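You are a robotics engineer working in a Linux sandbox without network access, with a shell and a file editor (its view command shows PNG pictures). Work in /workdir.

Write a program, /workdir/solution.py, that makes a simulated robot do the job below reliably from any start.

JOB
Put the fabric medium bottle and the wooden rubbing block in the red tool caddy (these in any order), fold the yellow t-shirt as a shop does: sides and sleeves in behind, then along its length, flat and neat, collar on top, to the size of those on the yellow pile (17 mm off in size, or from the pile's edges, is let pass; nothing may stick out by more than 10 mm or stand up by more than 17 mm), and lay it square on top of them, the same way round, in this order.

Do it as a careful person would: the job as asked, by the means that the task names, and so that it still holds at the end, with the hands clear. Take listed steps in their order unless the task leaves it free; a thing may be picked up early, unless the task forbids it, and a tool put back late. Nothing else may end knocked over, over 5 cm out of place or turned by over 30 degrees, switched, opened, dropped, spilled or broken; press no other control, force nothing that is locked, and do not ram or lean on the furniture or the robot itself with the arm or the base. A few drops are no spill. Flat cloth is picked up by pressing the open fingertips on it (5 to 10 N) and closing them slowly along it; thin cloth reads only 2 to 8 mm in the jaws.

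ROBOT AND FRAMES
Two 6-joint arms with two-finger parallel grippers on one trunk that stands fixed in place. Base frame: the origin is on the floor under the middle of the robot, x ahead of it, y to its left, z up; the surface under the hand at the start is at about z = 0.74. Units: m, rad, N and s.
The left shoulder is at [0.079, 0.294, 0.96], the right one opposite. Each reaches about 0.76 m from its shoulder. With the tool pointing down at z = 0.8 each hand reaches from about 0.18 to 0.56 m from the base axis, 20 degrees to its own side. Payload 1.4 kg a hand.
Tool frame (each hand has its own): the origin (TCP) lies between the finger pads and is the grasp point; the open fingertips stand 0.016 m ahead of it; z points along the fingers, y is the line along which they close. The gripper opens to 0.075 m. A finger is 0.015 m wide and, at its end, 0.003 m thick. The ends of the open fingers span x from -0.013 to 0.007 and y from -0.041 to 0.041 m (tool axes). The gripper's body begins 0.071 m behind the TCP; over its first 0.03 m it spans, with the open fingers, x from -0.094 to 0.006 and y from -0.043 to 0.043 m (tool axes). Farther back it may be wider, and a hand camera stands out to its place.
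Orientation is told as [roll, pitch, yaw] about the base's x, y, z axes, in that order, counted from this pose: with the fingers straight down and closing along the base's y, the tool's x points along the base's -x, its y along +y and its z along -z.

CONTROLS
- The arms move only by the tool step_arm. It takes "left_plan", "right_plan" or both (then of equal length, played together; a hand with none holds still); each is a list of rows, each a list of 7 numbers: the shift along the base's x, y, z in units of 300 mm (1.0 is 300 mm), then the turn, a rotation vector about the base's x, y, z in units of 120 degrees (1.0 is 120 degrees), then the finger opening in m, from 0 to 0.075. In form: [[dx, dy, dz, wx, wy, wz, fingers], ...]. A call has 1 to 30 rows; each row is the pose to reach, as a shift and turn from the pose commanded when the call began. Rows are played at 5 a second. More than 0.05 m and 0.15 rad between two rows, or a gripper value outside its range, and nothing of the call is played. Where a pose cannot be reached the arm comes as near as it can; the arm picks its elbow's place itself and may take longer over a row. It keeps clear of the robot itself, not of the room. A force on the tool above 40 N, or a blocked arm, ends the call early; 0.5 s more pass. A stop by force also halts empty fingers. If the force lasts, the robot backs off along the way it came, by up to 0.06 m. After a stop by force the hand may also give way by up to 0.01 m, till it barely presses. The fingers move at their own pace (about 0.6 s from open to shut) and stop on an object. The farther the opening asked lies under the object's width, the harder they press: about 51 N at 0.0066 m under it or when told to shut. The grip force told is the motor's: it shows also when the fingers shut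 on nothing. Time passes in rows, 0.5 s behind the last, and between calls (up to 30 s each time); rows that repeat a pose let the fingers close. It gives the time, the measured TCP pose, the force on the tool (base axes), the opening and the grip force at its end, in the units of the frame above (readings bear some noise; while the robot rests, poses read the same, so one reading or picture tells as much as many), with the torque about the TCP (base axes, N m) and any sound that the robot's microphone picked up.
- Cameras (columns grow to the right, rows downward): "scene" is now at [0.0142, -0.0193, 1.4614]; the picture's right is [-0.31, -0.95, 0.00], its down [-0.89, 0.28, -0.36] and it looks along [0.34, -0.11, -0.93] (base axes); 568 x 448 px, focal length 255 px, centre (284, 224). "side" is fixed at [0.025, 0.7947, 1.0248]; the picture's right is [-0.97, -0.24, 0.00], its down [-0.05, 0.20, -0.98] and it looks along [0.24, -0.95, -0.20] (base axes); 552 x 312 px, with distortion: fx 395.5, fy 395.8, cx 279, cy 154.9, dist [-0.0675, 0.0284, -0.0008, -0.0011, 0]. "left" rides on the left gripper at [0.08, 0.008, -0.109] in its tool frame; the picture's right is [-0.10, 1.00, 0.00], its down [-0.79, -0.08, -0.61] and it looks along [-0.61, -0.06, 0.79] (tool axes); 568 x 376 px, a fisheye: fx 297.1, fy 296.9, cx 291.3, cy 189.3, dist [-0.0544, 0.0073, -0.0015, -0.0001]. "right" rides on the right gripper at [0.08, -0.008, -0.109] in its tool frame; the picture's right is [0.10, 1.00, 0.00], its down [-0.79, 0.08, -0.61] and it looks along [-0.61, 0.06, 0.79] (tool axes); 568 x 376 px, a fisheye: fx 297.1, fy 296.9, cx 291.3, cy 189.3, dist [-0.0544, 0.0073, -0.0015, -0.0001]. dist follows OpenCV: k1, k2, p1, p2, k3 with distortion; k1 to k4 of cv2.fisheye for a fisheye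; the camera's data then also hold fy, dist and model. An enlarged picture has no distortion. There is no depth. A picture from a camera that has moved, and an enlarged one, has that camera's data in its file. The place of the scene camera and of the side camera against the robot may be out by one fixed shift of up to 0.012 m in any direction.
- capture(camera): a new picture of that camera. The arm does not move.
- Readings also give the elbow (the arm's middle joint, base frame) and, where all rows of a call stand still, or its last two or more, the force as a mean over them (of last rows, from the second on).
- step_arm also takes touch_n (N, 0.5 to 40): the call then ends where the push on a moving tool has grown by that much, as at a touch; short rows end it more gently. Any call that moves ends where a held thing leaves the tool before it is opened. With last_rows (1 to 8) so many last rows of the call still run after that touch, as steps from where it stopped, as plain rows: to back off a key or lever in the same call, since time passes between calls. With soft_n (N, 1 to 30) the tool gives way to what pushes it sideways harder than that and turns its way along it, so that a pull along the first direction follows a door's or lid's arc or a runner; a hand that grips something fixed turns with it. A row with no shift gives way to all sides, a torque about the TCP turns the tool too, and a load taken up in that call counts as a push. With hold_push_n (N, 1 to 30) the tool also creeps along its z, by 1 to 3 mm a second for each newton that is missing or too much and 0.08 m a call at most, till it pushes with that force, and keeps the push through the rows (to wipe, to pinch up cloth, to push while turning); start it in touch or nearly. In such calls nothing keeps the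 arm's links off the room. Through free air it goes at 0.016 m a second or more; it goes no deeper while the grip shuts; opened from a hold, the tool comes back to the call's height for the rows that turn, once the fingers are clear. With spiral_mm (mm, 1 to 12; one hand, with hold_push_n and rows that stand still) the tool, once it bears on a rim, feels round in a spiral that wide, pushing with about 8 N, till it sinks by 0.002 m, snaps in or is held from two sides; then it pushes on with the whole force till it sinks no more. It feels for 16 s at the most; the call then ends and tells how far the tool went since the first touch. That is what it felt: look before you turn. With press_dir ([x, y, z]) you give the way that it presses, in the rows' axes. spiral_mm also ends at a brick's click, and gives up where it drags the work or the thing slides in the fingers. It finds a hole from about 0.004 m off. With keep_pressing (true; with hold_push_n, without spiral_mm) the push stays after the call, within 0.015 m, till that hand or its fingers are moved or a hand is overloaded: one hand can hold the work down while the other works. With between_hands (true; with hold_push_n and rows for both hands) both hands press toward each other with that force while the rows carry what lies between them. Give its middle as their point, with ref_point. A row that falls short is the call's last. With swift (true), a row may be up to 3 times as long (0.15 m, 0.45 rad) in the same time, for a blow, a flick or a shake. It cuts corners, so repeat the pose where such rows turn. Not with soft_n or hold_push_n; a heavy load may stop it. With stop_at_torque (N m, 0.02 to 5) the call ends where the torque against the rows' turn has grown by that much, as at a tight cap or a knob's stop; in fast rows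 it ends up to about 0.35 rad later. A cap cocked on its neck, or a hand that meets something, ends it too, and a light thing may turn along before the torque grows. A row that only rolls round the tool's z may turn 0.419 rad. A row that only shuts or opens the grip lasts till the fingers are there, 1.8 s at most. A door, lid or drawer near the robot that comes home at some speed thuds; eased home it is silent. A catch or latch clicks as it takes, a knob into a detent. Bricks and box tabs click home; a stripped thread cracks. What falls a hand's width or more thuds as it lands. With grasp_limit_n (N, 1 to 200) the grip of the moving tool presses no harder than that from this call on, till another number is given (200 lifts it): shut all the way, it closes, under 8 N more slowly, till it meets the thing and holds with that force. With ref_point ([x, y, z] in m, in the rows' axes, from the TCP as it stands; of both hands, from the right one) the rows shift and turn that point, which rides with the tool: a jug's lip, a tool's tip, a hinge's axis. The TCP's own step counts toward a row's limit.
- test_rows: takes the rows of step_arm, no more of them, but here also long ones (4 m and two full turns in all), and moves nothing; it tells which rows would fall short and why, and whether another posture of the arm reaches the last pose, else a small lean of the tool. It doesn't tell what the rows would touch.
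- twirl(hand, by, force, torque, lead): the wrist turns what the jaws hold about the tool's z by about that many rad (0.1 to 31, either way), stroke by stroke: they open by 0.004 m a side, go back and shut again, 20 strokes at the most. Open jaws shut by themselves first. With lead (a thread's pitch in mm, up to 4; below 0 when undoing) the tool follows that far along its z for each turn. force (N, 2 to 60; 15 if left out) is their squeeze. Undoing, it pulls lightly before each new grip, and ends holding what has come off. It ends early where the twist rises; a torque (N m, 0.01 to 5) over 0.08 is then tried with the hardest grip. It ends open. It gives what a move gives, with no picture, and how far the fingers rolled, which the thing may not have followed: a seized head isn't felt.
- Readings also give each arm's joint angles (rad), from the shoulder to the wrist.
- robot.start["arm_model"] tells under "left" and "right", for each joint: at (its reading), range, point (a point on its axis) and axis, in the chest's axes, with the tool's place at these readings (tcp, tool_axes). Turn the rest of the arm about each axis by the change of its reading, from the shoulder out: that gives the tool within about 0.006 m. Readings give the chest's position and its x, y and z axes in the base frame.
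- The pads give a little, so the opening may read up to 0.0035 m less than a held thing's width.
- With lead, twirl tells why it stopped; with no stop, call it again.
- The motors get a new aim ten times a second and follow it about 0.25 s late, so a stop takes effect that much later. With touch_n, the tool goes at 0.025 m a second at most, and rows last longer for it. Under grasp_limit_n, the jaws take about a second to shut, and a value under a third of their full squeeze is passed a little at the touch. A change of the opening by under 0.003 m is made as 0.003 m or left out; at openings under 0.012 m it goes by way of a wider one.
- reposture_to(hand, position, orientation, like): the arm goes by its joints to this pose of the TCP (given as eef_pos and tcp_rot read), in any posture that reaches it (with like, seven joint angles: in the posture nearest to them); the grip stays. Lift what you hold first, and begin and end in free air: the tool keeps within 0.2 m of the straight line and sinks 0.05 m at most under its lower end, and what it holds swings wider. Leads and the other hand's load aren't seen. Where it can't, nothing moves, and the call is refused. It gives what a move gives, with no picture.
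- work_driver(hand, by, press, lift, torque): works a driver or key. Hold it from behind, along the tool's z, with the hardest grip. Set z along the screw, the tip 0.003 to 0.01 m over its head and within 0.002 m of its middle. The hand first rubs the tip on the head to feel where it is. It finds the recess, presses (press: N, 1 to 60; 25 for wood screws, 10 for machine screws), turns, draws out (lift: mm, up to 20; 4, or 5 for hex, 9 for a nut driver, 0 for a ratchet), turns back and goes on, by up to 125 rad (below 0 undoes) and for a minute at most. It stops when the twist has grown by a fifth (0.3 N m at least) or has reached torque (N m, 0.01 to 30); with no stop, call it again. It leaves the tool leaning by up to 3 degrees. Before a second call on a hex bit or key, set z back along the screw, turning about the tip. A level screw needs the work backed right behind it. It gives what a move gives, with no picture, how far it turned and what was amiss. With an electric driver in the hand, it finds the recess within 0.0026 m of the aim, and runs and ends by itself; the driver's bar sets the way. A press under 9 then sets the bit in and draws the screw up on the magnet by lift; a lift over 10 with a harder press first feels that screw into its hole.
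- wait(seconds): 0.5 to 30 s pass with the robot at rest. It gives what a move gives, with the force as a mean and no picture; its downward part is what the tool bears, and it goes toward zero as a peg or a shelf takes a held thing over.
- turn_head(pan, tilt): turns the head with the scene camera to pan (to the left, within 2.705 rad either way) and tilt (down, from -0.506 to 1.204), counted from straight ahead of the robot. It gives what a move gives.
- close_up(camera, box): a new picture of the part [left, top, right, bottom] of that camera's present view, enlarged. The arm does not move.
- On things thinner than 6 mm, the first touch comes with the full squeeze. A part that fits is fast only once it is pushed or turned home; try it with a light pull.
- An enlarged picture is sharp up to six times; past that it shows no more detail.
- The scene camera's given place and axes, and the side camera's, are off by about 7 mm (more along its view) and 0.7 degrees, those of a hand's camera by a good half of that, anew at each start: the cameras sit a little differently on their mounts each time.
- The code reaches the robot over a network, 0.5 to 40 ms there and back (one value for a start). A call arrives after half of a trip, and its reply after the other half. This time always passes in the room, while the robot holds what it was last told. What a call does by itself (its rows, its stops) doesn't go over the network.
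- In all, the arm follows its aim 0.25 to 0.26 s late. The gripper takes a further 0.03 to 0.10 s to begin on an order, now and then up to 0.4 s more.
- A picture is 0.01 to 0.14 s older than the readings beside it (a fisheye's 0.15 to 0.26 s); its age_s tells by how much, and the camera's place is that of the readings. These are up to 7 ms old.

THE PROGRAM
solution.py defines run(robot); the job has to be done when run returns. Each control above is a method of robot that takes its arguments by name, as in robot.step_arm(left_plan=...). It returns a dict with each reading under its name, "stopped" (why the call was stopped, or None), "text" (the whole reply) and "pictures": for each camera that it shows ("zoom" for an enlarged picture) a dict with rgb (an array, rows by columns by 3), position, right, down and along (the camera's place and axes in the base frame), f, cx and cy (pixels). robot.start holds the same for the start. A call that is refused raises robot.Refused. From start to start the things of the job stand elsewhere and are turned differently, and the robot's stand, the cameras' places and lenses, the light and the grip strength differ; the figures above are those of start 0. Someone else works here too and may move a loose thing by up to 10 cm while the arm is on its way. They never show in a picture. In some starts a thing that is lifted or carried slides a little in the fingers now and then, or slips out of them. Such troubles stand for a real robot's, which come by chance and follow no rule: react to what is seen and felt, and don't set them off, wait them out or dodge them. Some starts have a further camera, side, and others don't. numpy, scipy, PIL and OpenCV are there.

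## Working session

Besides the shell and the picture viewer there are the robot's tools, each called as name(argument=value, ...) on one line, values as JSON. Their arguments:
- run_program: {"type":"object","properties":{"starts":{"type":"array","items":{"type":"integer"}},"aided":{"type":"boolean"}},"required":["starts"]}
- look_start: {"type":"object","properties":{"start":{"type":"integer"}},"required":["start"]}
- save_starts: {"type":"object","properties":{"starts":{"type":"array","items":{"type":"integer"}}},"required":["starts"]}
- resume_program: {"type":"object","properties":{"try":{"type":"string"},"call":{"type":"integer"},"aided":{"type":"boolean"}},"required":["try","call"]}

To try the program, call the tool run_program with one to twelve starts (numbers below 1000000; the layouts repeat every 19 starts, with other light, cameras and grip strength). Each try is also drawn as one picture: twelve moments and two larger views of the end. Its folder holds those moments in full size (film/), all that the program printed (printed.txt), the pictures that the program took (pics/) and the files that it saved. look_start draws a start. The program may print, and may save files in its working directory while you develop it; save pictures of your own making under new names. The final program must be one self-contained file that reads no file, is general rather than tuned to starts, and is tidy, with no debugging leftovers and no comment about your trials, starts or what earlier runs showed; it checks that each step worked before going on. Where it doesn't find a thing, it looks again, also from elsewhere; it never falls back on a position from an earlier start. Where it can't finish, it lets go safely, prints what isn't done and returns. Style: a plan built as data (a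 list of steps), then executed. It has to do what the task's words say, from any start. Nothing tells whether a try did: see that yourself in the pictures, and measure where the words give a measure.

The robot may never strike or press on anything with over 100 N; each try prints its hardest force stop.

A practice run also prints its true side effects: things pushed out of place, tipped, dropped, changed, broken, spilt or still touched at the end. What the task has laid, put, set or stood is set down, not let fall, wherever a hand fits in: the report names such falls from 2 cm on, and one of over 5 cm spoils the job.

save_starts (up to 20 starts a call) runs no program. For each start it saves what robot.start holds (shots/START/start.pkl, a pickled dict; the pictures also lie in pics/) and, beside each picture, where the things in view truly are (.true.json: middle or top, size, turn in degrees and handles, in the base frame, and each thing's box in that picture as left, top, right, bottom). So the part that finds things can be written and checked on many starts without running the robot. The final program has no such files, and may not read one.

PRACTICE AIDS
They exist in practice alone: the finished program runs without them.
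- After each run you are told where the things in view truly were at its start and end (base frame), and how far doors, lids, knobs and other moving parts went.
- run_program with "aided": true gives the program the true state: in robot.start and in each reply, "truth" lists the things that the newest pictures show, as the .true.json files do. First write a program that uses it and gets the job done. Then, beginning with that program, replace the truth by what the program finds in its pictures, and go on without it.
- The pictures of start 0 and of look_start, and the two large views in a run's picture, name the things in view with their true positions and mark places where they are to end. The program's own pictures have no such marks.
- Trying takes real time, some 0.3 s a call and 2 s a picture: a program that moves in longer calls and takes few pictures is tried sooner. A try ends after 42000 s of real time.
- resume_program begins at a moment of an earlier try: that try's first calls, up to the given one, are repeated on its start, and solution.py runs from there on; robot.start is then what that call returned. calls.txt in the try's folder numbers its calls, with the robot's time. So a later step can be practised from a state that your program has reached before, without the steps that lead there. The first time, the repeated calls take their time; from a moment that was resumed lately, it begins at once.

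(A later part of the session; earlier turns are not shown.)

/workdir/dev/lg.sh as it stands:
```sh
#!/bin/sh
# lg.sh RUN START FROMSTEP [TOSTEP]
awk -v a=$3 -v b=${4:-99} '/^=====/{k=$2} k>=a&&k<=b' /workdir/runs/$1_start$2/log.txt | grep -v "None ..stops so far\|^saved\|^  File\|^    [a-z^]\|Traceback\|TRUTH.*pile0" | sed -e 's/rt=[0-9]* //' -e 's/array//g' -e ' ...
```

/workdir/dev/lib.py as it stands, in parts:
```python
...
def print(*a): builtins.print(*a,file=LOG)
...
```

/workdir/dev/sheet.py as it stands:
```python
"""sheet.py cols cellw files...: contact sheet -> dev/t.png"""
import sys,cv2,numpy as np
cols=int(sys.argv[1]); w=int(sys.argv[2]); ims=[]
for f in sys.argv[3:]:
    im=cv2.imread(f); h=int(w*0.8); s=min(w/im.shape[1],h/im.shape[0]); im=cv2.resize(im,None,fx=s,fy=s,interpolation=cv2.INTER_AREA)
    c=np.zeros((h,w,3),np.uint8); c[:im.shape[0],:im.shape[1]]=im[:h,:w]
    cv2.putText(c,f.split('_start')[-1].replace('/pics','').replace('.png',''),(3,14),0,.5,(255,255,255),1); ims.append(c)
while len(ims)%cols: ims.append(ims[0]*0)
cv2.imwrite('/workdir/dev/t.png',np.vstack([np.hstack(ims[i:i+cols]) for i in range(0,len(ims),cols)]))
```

View /workdir/dev/t1.png

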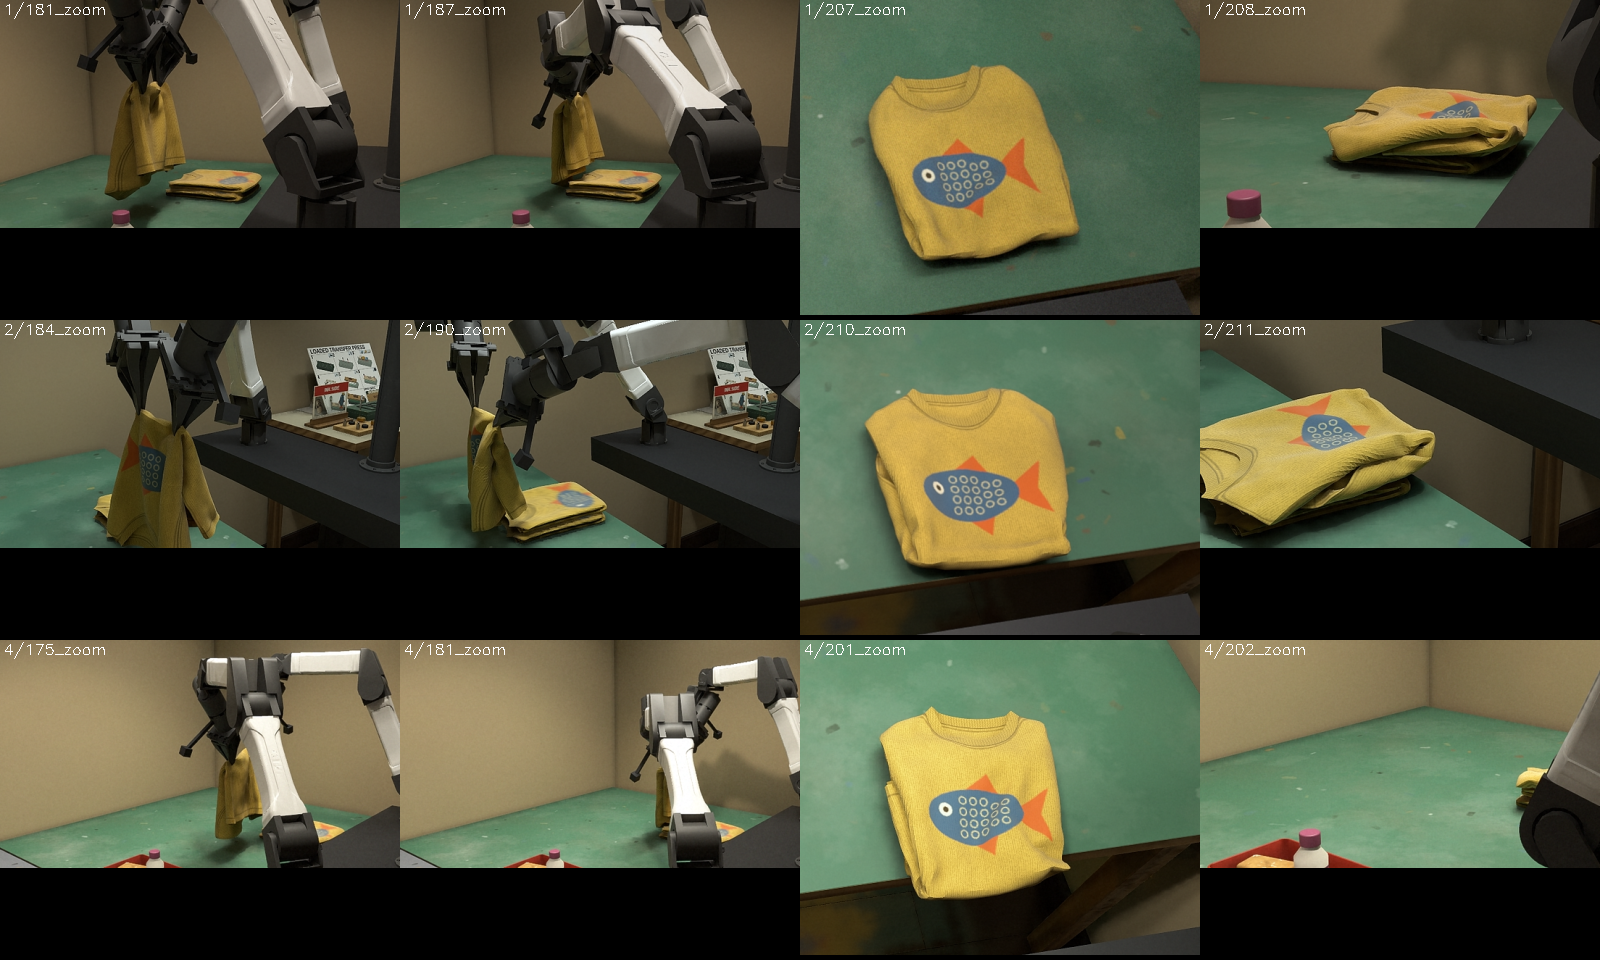

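View /workdir/dev/t.png

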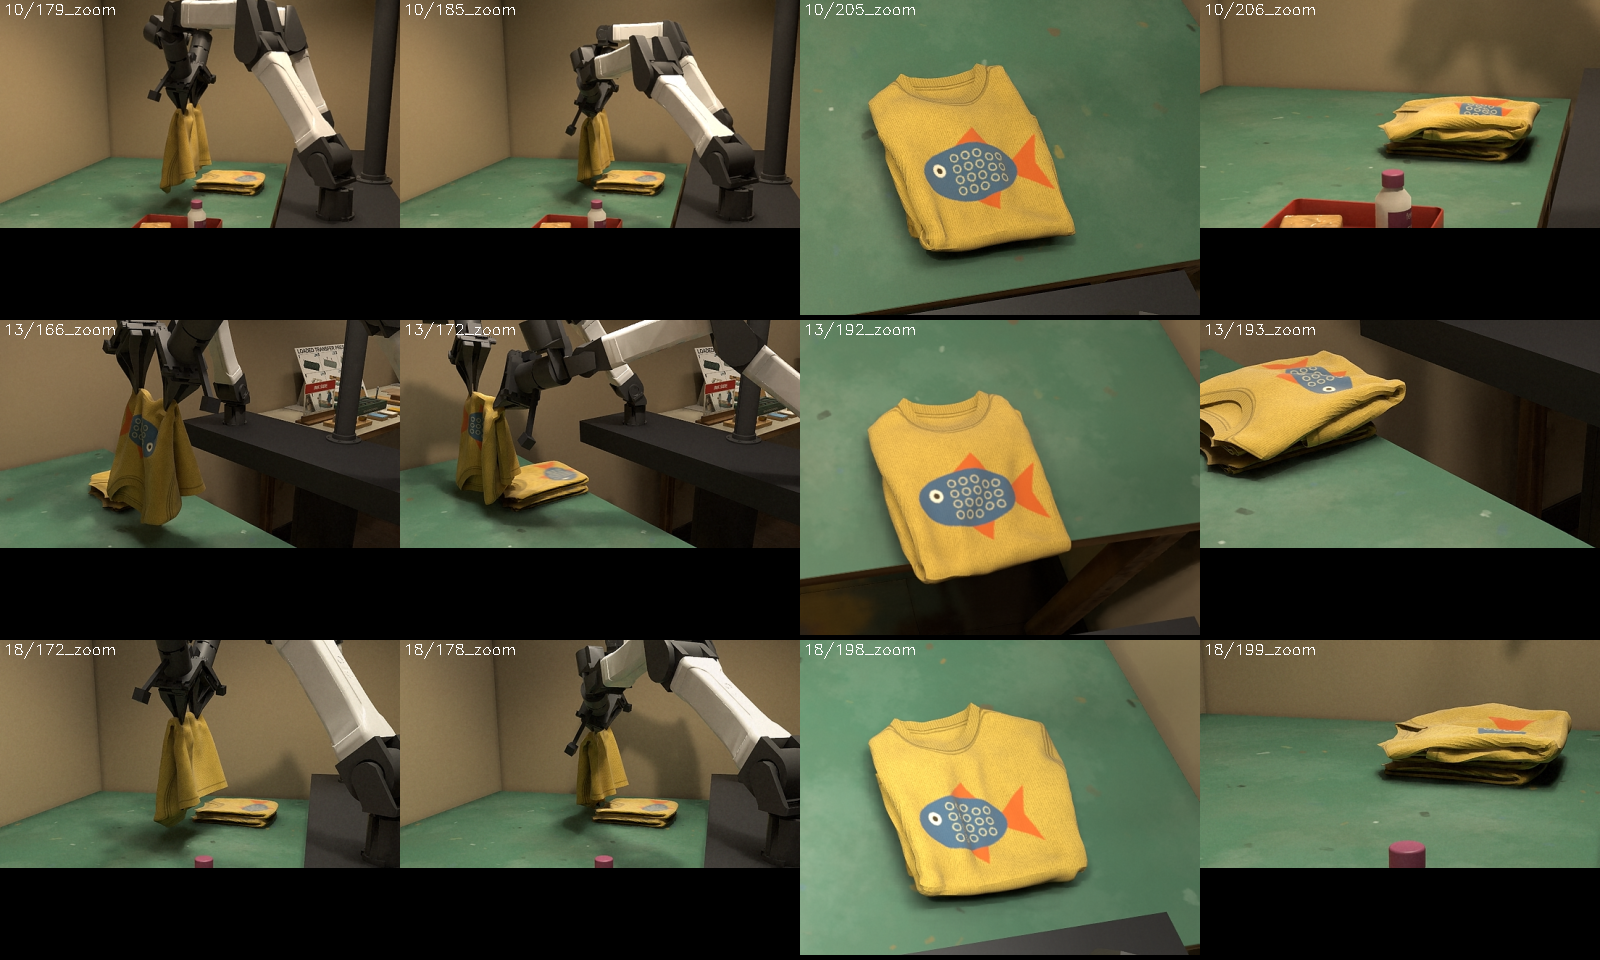

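```bash
cd /workdir; for s in 1 2 4 10 13 18; do echo "#### $s"; awk '/^===== 5/{k=1} /^===== 7/{k=0} k' runs/027_start$s/log.txt | grep "TRUTH.*yellow" | tail -1 | cut -c1-420; grep "grip<pinch" runs/027_start$s/log.txt | sed -e 's/rt=[0-9]* //' -e 's/  */ /g'| cut -c1-150;  grep "^errors" runs/027_start$s/log.txt | sed -n '1p;5p' | sed -e 's/array//g' -e 's/  */ /g'; done; W=160 dev/lg.sh 027 18 3 5 | grep -v hardest
```

```text
#### 1
TRUTH (last seen) yellow t-shirt {'centre': [0.478, -0.095, 0.747], 'corners': [[0.241, -0.165, 0.753], [0.669, -0.181, 0.756], [0.673, -0.022, 0.75], [0.26, 0.021, 0.743]], 'top_z': 0.767, 'own_corners': [[0.255, -0.037, 0.742], [0.248, -0.116, 0.742], [0.578, -0.081, 0.741], [0.584, -0.156, 0.754]], 'lies_open': 0.55, 'neck': [0.673, -0.113, 0.742]}
#78 t=86.6 grip<pinch n=1 L p=[ 0.2609 -0.1006 0.7435] e=[-3 0 6] lean=[ 1 -3 -2] F=[0.0, 0.8, 8.1] w=0.0029 g=56.5
#91 t=102.9 grip<pinch n=1 R p=[ 0.6127 -0.0897 0.7481] e=[3 0 6] lean=[-2 30 -3] F=[-0.4, -0.2, 8.4] w=0.0052 g=7.9
#148 t=176.8 grip<pinch n=1 L p=[ 0.4461 -0.0479 0.749 ] e=[ 3 -6 6] lean=[-98 40 0] F=[-5.4, 4.1, 8.0] w=0.0061 g=44.0
#148 t=176.8 grip<pinch n=1 R p=[ 0.437 -0.1443 0.7489] e=[5 3 6] lean=[78 33 1] F=[-2.6, -0.4, 7.6] w=0.0064 g=12.4
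errors {'left': ([-8.6, 3.8, 3. , 0.3, -0.1, -0.3, -1.8, -2.2, -0.7]), 'right': ([-18.8, -4.7, 1.9, -0.2, -0.1, -0.3, -2.8, -1. , 1.5])}
errors {'left': ([-6.9, -3.6, -2.2, 1.5, -0.2, -0. , 0.2, -2.2, 1.7]), 'right': ([-20.2, -5.8, 1.7, -0.1, -0.1, -0.3, -2.7, -1.1, 1.6])}
#### 2
TRUTH (last seen) yellow t-shirt {'centre': [0.478, -0.089, 0.748], 'corners': [[0.243, -0.156, 0.741], [0.666, -0.193, 0.748], [0.674, -0.035, 0.756], [0.283, 0.042, 0.742]], 'top_z': 0.772, 'own_corners': [[0.283, 0.042, 0.742], [0.253, -0.088, 0.742], [0.599, -0.046, 0.741], [0.573, -0.153, 0.753]], 'lies_open': 0.53, 'neck': [0.674, -0.113, 0.742]}
#81 t=93.5 grip<pinch n=1 L p=[ 0.3298 -0.2083 0.7466] e=[ 4 -2 6] lean=[-24 23 -2] F=[-2.4, 6.5, 6.9] w=0.0044 g=7.1
#94 t=110.8 grip<pinch n=1 R p=[ 0.649 -0.1808 0.7476] e=[7 3 6] lean=[ 0 30 0] F=[-6.5, -2.1, 7.6] w=0.0059 g=6.9
#150 t=183.3 grip<pinch n=1 L p=[ 0.4572 -0.0471 0.7482] e=[ 1 -5 6] lean=[-98 33 -2] F=[-1.0, 0.8, 8.7] w=0.007 g=6.0
#150 t=183.3 grip<pinch n=1 R p=[ 0.4474 -0.1441 0.7486] e=[1 2 6] lean=[78 33 -3] F=[-4.3, -0.4, 7.6] w=0.0034 g=15.5
errors {'left': ([ 0.1, -7.2, 2.3, -0.1, -0. , -0. , 1.2, -2.7, 0.5]), 'right': ([ 7.5, -5.8, 0.4, -0.1, 0. , 0.2, 2.2, -0.7, 1. ])}
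errors {'left': ([ -0.6, -10.9, -8.5, 0.2, -0.3, -0.5, -0. , -2.7, 1.2]), 'right': ([11.2, -3.4, 1.1, -0.5, -0. , 0.1, 2.5, -0.4, 0.4])}
#### 4
TRUTH (last seen) yellow t-shirt {'centre': [0.503, -0.081, 0.748], 'corners': [[0.269, -0.147, 0.738], [0.709, -0.159, 0.743], [0.698, -0.014, 0.751], [0.286, 0.026, 0.751]], 'top_z': 0.767, 'own_corners': [[0.284, -0.032, 0.737], [0.287, -0.085, 0.72], [0.612, -0.023, 0.741], [0.614, -0.146, 0.75]], 'lies_open': 0.49, 'neck': [0.697, -0.104, 0.742]}
#77 t=80.3 grip<pinch n=1 L p=[ 0.3638 -0.0546 0.743 ] e=[-2 0 6] lean=[ 1 -1 -3] F=[5.7, -4.6, 8.3] w=0.003 g=52.4
#89 t=97.8 grip<pinch n=1 R p=[0.6112 0.0057 0.7493] e=[8 1 6] lean=[-5 44 -3] F=[-3.1, -1.6, 9.3] w=0.0046 g=8.3
#144 t=167.9 grip<pinch n=1 L p=[ 0.4735 -0.0406 0.7487] e=[ 4 -8 6] lean=[-99 40 3] F=[-1.0, 1.9, 9.1] w=0.0067 g=5.7
#144 t=167.9 grip<pinch n=1 R p=[ 0.4645 -0.1382 0.7485] e=[5 4 6] lean=[78 33 1] F=[-1.5, -0.5, 9.0] w=0.0063 g=11.9
errors {'left': ([ 6.8, -5.6, 2.8, 0.9, -0. , 0.1, 2.7, -0.5, -2.5]), 'right': ([-12.2, -13.1, 3.9, -0. , -0.2, -0.4, -2.3, -1.4, 1.1])}
errors {'left': ([ 7.5, -5.4, -1.7, 0.7, -0. , -0. , 2.1, -1. , -0.7]), 'right': ([-12.9, -9.2, -2.4, -0.1, -0.3, -0.6, -2.8, -1.1, 1.4])}
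#### 10
TRUTH (last seen) yellow t-shirt {'centre': [0.476, -0.085, 0.747], 'corners': [[0.24, -0.163, 0.742], [0.669, -0.182, 0.749], [0.668, -0.022, 0.753], [0.258, 0.031, 0.746]], 'top_z': 0.762, 'own_corners': [[0.25, -0.013, 0.742], [0.247, -0.092, 0.742], [0.59, -0.034, 0.741], [0.581, -0.148, 0.75]], 'lies_open': 0.54, 'neck': [0.672, -0.11, 0.742]}
#77 t=84.5 grip<pinch n=1 L p=[ 0.2647 -0.0994 0.7438] e=[-3 2 6] lean=[ 0 -3 -3] F=[0.4, -0.2, 7.0] w=0.0036 g=23.6
#90 t=97.7 grip<pinch n=1 R p=[ 0.6168 -0.0849 0.7484] e=[4 1 6] lean=[-2 31 3] F=[6.8, 3.3, 8.8] w=0.0036 g=57.5
#146 t=167.9 grip<pinch n=1 L p=[ 0.4483 -0.0407 0.7497] e=[ 2 -5 6] lean=[-98 40 4] F=[-3.0, 4.5, 8.5] w=0.0069 g=14.7
#146 t=167.9 grip<pinch n=1 R p=[ 0.442 -0.1388 0.7477] e=[4 3 6] lean=[78 33 -3] F=[-4.3, -0.9, 9.2] w=0.0045 g=57.2
errors {'left': ([ 8.4, -3. , -1.6, 0.3, 0.1, 0.2, 1.6, 0. , -1. ]), 'right': ([10.8, -0.6, -0. , -0.1, 0.1, 0.2, 3. , 1.2, 0.2])}
errors {'left': ([ 7.8, -10.2, -4.2, 1.4, -0.2, 0.1, 2.7, -0.5, 0.6]), 'right': ([11.4, 0.3, 1.2, -0.1, 0.1, 0.2, 3.1, 1.3, 0.1])}
#### 13
TRUTH (last seen) yellow t-shirt {'centre': [0.49, -0.086, 0.746], 'corners': [[0.262, -0.148, 0.715], [0.681, -0.18, 0.747], [0.687, -0.019, 0.748], [0.273, 0.024, 0.748]], 'top_z': 0.762, 'own_corners': [[0.289, -0.028, 0.717], [0.286, -0.087, 0.706], [0.594, -0.029, 0.741], [0.596, -0.158, 0.748]], 'lies_open': 0.5, 'neck': [0.688, -0.109, 0.742]}
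#76 t=81.7 grip<pinch n=1 L p=[ 0.3657 -0.0493 0.7424] e=[-3 1 6] lean=[-1 -1 1] F=[-1.6, 3.7, 8.3] w=0.0029 g=56.2
#88 t=99.2 grip<pinch n=1 R p=[0.6078 0.0073 0.7495] e=[8 1 6] lean=[-6 45 4] F=[-8.1, -5.2, 9.2] w=0.0038 g=24.0
#135 t=161.9 grip<pinch n=1 L p=[ 0.4666 -0.0464 0.7495] e=[ 2 -7 6] lean=[-98 40 -1] F=[-1.2, 1.9, 8.5] w=0.0068 g=20.3
#135 t=161.9 grip<pinch n=1 R p=[ 0.4558 -0.1375 0.7483] e=[2 3 6] lean=[78 33 -1] F=[-1.9, -0.4, 9.1] w=0.0067 g=17.3
errors {'left': ([-8.4, 2.2, 6.7, 0.4, -0.2, -0.5, -1.1, -1.1, -0.5]), 'right': ([ 4.6, -4.4, 0.1, 0.5, 0. , 0.1, 1.2, 0.6, -1.8])}
errors {'left': ([-3.6, -2.4, -5.3, 0.9, -0.3, -0.9, -1.6, -0.8, 1.4]), 'right': ([ 6.8, -2.3, -1.3, 0.3, -0. , 0. , 1.6, 0.8, -2.2])}
#### 18
TRUTH (last seen) yellow t-shirt {'centre': [0.471, -0.094, 0.746], 'corners': [[0.234, -0.161, 0.752], [0.624, -0.207, 0.752], [0.658, -0.01, 0.741], [0.25, 0.021, 0.747]], 'top_z': 0.771, 'own_corners': [[0.247, -0.035, 0.742], [0.244, -0.111, 0.742], [0.582, -0.087, 0.741], [0.578, -0.147, 0.751]], 'lies_open': 0.57, 'neck': [0.67, -0.104, 0.742]}
#74 t=83.4 grip<pinch n=1 L p=[ 0.2177 -0.003 0.7434] e=[-2 2 6] lean=[ 0 -5 -1] F=[0.4, 1.8, 8.7] w=0.0036 g=20.9
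#86 t=95.4 grip<pinch n=1 R p=[0.5829 0.0059 0.7489] e=[4 2 6] lean=[-3 36 -2] F=[-10.4, -6.9, 8.0] w=0.0038 g=58.2
#141 t=163.1 grip<pinch n=1 L p=[ 0.4455 -0.0477 0.7491] e=[ 1 -6 6] lean=[-98 39 3] F=[-5.2, 4.7, 8.3] w=0.0055 g=36.9
#141 t=163.1 grip<pinch n=1 R p=[ 0.4358 -0.1476 0.7479] e=[3 2 6] lean=[78 33 -4] F=[-3.3, -1.3, 10.1] w=0.007 g=12.5
errors {'left': ([-2.4, 7.1, 2.6, 0.7, -0.1, -0.2, -0.8, 0.5, -2.1]), 'right': ([-0.7, -2.4, -0.3, -0.9, 0. , 0. , 0.4, -0.7, 3.8])}
errors {'left': ([ 5.6, -4. , -2.6, 1.8, -0.2, 0.5, 1.1, 1.1, 0.2]), 'right': ([-1.8, -2.6, -0.8, -0.7, 0. , -0. , 0.2, -0.7, 4.2])}
===== 3 take the shirt by the hem
#65 look<locate_shirt close_up
 > register (([ 0., 0., -0., 0., 0., -0.]), 1452)
#67 t=73.6 move<approach n=14 L p=[0.2196 0.0032 0.8103] e=[0 4 0] lean=[-1 -4 1] F=[-0.5, 0.9, 2.4] w=0.0446 g=0.1
#68 sight<home_in capture
 > register (([ 6.4, 4.4, 1. , 1. , -0.7, 1. ]), 774)
#70 t=74.7 move<approach n=2 L p=[ 0.2198 -0.0004 0.7882] e=[0 4 1] lean=[ 0 -4 1] F=[-0.3, 1.2, 3.4] w=0.0446 g=0.2
#71 t=75.6 press_on<pinch n=2 L p=[ 0.2204 -0.0008 0.7571] e=[1 4 0] lean=[ 1 -4 0] F=[-0.3, 0.7, 2.2] w=0.0446 g=0.0
#72 t=76.8 touch_down<press_on n=3 L p=[ 0.2202 -0.0031 0.7539] e=[1 2 6] lean=[ 0 -4 -1] F=[-1.4, 2.6, 11.0] w=0.0446 g=0.1
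misses {'left': ([ 0.0005, -0.0026, 0. ])}
#73 t=77.9 touch_down<press_on n=3 L p=[ 0.2201 -0.0034 0.7437] e=[0 1 6] lean=[ 0 -4 -1] F=[-1.1, 4.2, 6.0] w=0.0446 g=0.0
#74 t=83.4 grip<pinch n=1 L p=[ 0.2177 -0.003 0.7434] e=[-2 2 6] lean=[ 0 -5 -1] F=[0.4, 1.8, 8.7] w=0.0036 g=20.9
#76 t=84.4 move<carry_cloth n=2 L p=[0.2178 0.0027 0.7491] e=[ 0 6 -2] lean=[ 1 -4 -8] F=[2.3, -4.6, -2.7] w=0.0036 g=20.3
errors {'left': ([ 5.6, -4. , -2.6, 1.8, -0.2, 0.5, 1.1, 1.1, 0.2]), 'right': ([-0.7, -2.4, -0.3, -0.9, 0. , 0. , 0.4, -0.7, 3.8])}
TRUTH (last seen) yellow t-shirt {'centre': [0.415, -0.083, 0.743], 'corners': [[0.176, -0.23, 0.743], [0.518, -0.336, 0.742], [0.529, 0.162, 0.742], [0.186, 0.
TRUTH (last seen) pile {'centre': [0.404, -0.485, 0.771], 'yaw': -91.0, 'tilt': 0}
===== 4 take the shirt by the shoulder
#77 look<locate_shirt close_up
 > register (([ 6.7, -26.2, 0. , -0. , -0. , 2.3]), 556)
#79 t=88.9 move<approach n=17 R p=[0.5765 0.0044 0.8108] e=[-1 0 1] lean=[-4 36 0] F=[-8.3, -6.7, 0.2] w=0.0451 g=0.1
#80 sight<home_in capture
 > register (([-1.2, 2.6, 0.8, 0.3, -0.3, -0. ]), 592)
#82 t=90.0 move<approach n=2 R p=[0.5815 0.0039 0.7881] e=[2 0 1] lean=[-3 35 0] F=[-10.8, -9.4, 0.0] w=0.0451 g=0.1
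#83 t=91.0 press_on<pinch n=2 R p=[0.5759 0.0046 0.755 ] e=[-3 1 -2] lean=[-3 34 -2] F=[-11.4, -7.5, 1.5] w=0.0451 g=0.1
#84 t=92.1 touch_down<press_on n=3 R p=[0.5773 0.0041 0.7499] e=[-2 0 6] lean=[-3 34 -2] F=[-0.1, -1.3, 4.7] w=0.0451 g=0.0
misses {'right': ([0.0009, 0.0001, 0. ])}
#85 t=93.2 touch_down<press_on n=3 R p=[0.5788 0.0043 0.7487] e=[-1 0 6] lean=[-3 35 -2] F=[-9.6, -7.1, 7.7] w=0.0451 g=0.0
#86 t=95.4 grip<pinch n=1 R p=[0.5829 0.0059 0.7489] e=[4 2 6] lean=[-3 36 -2] F=[-10.4, -6.9, 8.0] w=0.0038 g=58.2
errors {'left': ([ 5.6, -4. , -2.6, 1.8, -0.2, 0.5, 1.1, 1.1, 0.2]), 'right': ([-1.8, -2.6, -0.8, -0.7, 0. , -0. , 0.2, -0.7, 4.2])}
TRUTH (last seen) yellow t-shirt {'centre': [0.426, -0.075, 0.743], 'corners': [[0.191, 0.056, 0.742], [0.197, -0.232, 0.742], [0.543, -0.315, 0.742], [0.544, 0
TRUTH (last seen) pile {'centre': [0.404, -0.485, 0.771], 'yaw': -91.0, 'tilt': 0}
===== 5 fold the sides and sleeves in behind
#88 t=103.6 move<carry_cloth n=26 L p=[ 0.2597 -0.0464 1.0548] e=[4 1 0] lean=[ -6 14 -15] F=[6.9, -6.6, 4.4] w=0.0034 g=19.6
#88 t=103.6 move<carry_cloth n=26 R p=[ 0.6244 -0.0764 1.051 ] e=[-6 4 -4] lean=[-7 55 9] F=[-10.1, -4.5, -5.1] w=0.0038 g=58.7
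#89 t=109.6 move<carry_cloth n=26 L p=[ 0.262 -0.0009 0.7565] e=[ 2 -1 1] lean=[-5 -4 0] F=[4.0, -5.6, -2.5] w=0.0034 g=18.8
#89 t=109.6 move<carry_cloth n=26 R p=[ 0.6294 -0.0361 0.7538] e=[-5 -4 -1] lean=[-8 39 5] F=[-3.4, -1.9, 4.1] w=0.0038 g=57.9
#90 t=110.4 settle<fold_sides n=1 R p=[ 0.6316 -0.0324 0.7541] e=[-3 -3 -1] lean=[-8 40 5] F=[-11.9, -7.8, 4.4] w=0.0038 g=57.7
#92 t=111.6 move<let_go n=1 L p=[0.263 0.0078 0.7561] e=[2 0 1] lean=[-6 -4 0] F=[1.4, -2.8, -2.2] w=0.0242 g=0.1
#92 t=111.6 move<let_go n=1 R p=[ 0.634 -0.0242 0.7554] e=[-1 -2 0] lean=[-9 42 5] F=[3.1, 1.6, 2.9] w=0.024 g=0.6
#94 t=112.6 move<let_go n=2 L p=[0.2648 0.0151 0.7843] e=[ 3 -1 -1] lean=[-6 -4 0] F=[-0.9, -0.5, -2.6] w=0.0242 g=0.0
#94 t=112.6 move<let_go n=2 R p=[ 0.6354 -0.0145 0.7786] e=[-1 -1 -6] lean=[-8 44 6] F=[11.3, 6.6, -2.8] w=0.0238 g=0.0
#96 t=116.8 move<park n=17 L p=[0.3765 0.4213 1.1164] e=[-4 1 -4] lean=[16 59 0] F=[-1.6, -0.7, -1.0] w=0.0454 g=0.0
#96 t=116.8 move<park n=17 R p=[ 0.4183 -0.4258 1.2815] e=[-2 -6 1] lean=[-17 80 1] F=[0.5, -0.2, -0.3] w=0.0449 g=0.1
#97 t=117.6 park<let_go reposture_to {'hand': 'left', 'position': [0.3664708229990922, 0.41496349324737686, 1.1339226706824936], 'orientation': [-2.775557561562
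#98 t=118.3 park<let_go reposture_to {'hand': 'right', 'position': [0.40640548589440983, -0.41405244433978755, 1.2812200567185996], 'orientation': [1.9428902930
errors {'left': ([ 5.6, -4. , -2.6, 1.8, -0.2, 0.5, 1.1, 1.1, 0.2]), 'right': ([-1.8, -2.6, -0.8, -0.7, 0. , -0. , 0.2, -0.7, 4.2])}
TRUTH (last seen) yellow t-shirt {'centre': [0.471, -0.094, 0.746], 'corners': [[0.234, -0.161, 0.752], [0.624, -0.207, 0.752], [0.658, -0.01, 0.741], [0.25, 0.
TRUTH (last seen) pile {'centre': [0.404, -0.485, 0.771], 'yaw': -91.0, 'tilt': 0}
```

```bash
cd /workdir; F=""; for s in 1 2 4 10 13 18; do n=$(python3 - <<EOF
import glob,re
fs=sorted(glob.glob('runs/027_start$s/pics/*.png'))
k=[i for i,f in enumerate(fs) if 'left' in f]
# the last zoom before the first pile sight
import itertools
idx=[i for i in range(1,len(fs)-1) if 'left' in fs[i] and 'right' in fs[i+1] and 'zoom' in fs[i-1] and int(fs[i].split('/')[-1][:3])>100][0]
print(fs[idx-1])
EOF
); F="$F $n"; done; echo $F; python3 dev/sheet.py 3 530 $F
```

```text
runs/027_start1/pics/144_zoom.png runs/027_start2/pics/148_zoom.png runs/027_start4/pics/139_zoom.png runs/027_start10/pics/142_zoom.png runs/027_start13/pics/139_zoom.png runs/027_start18/pics/135_zoom.png
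```

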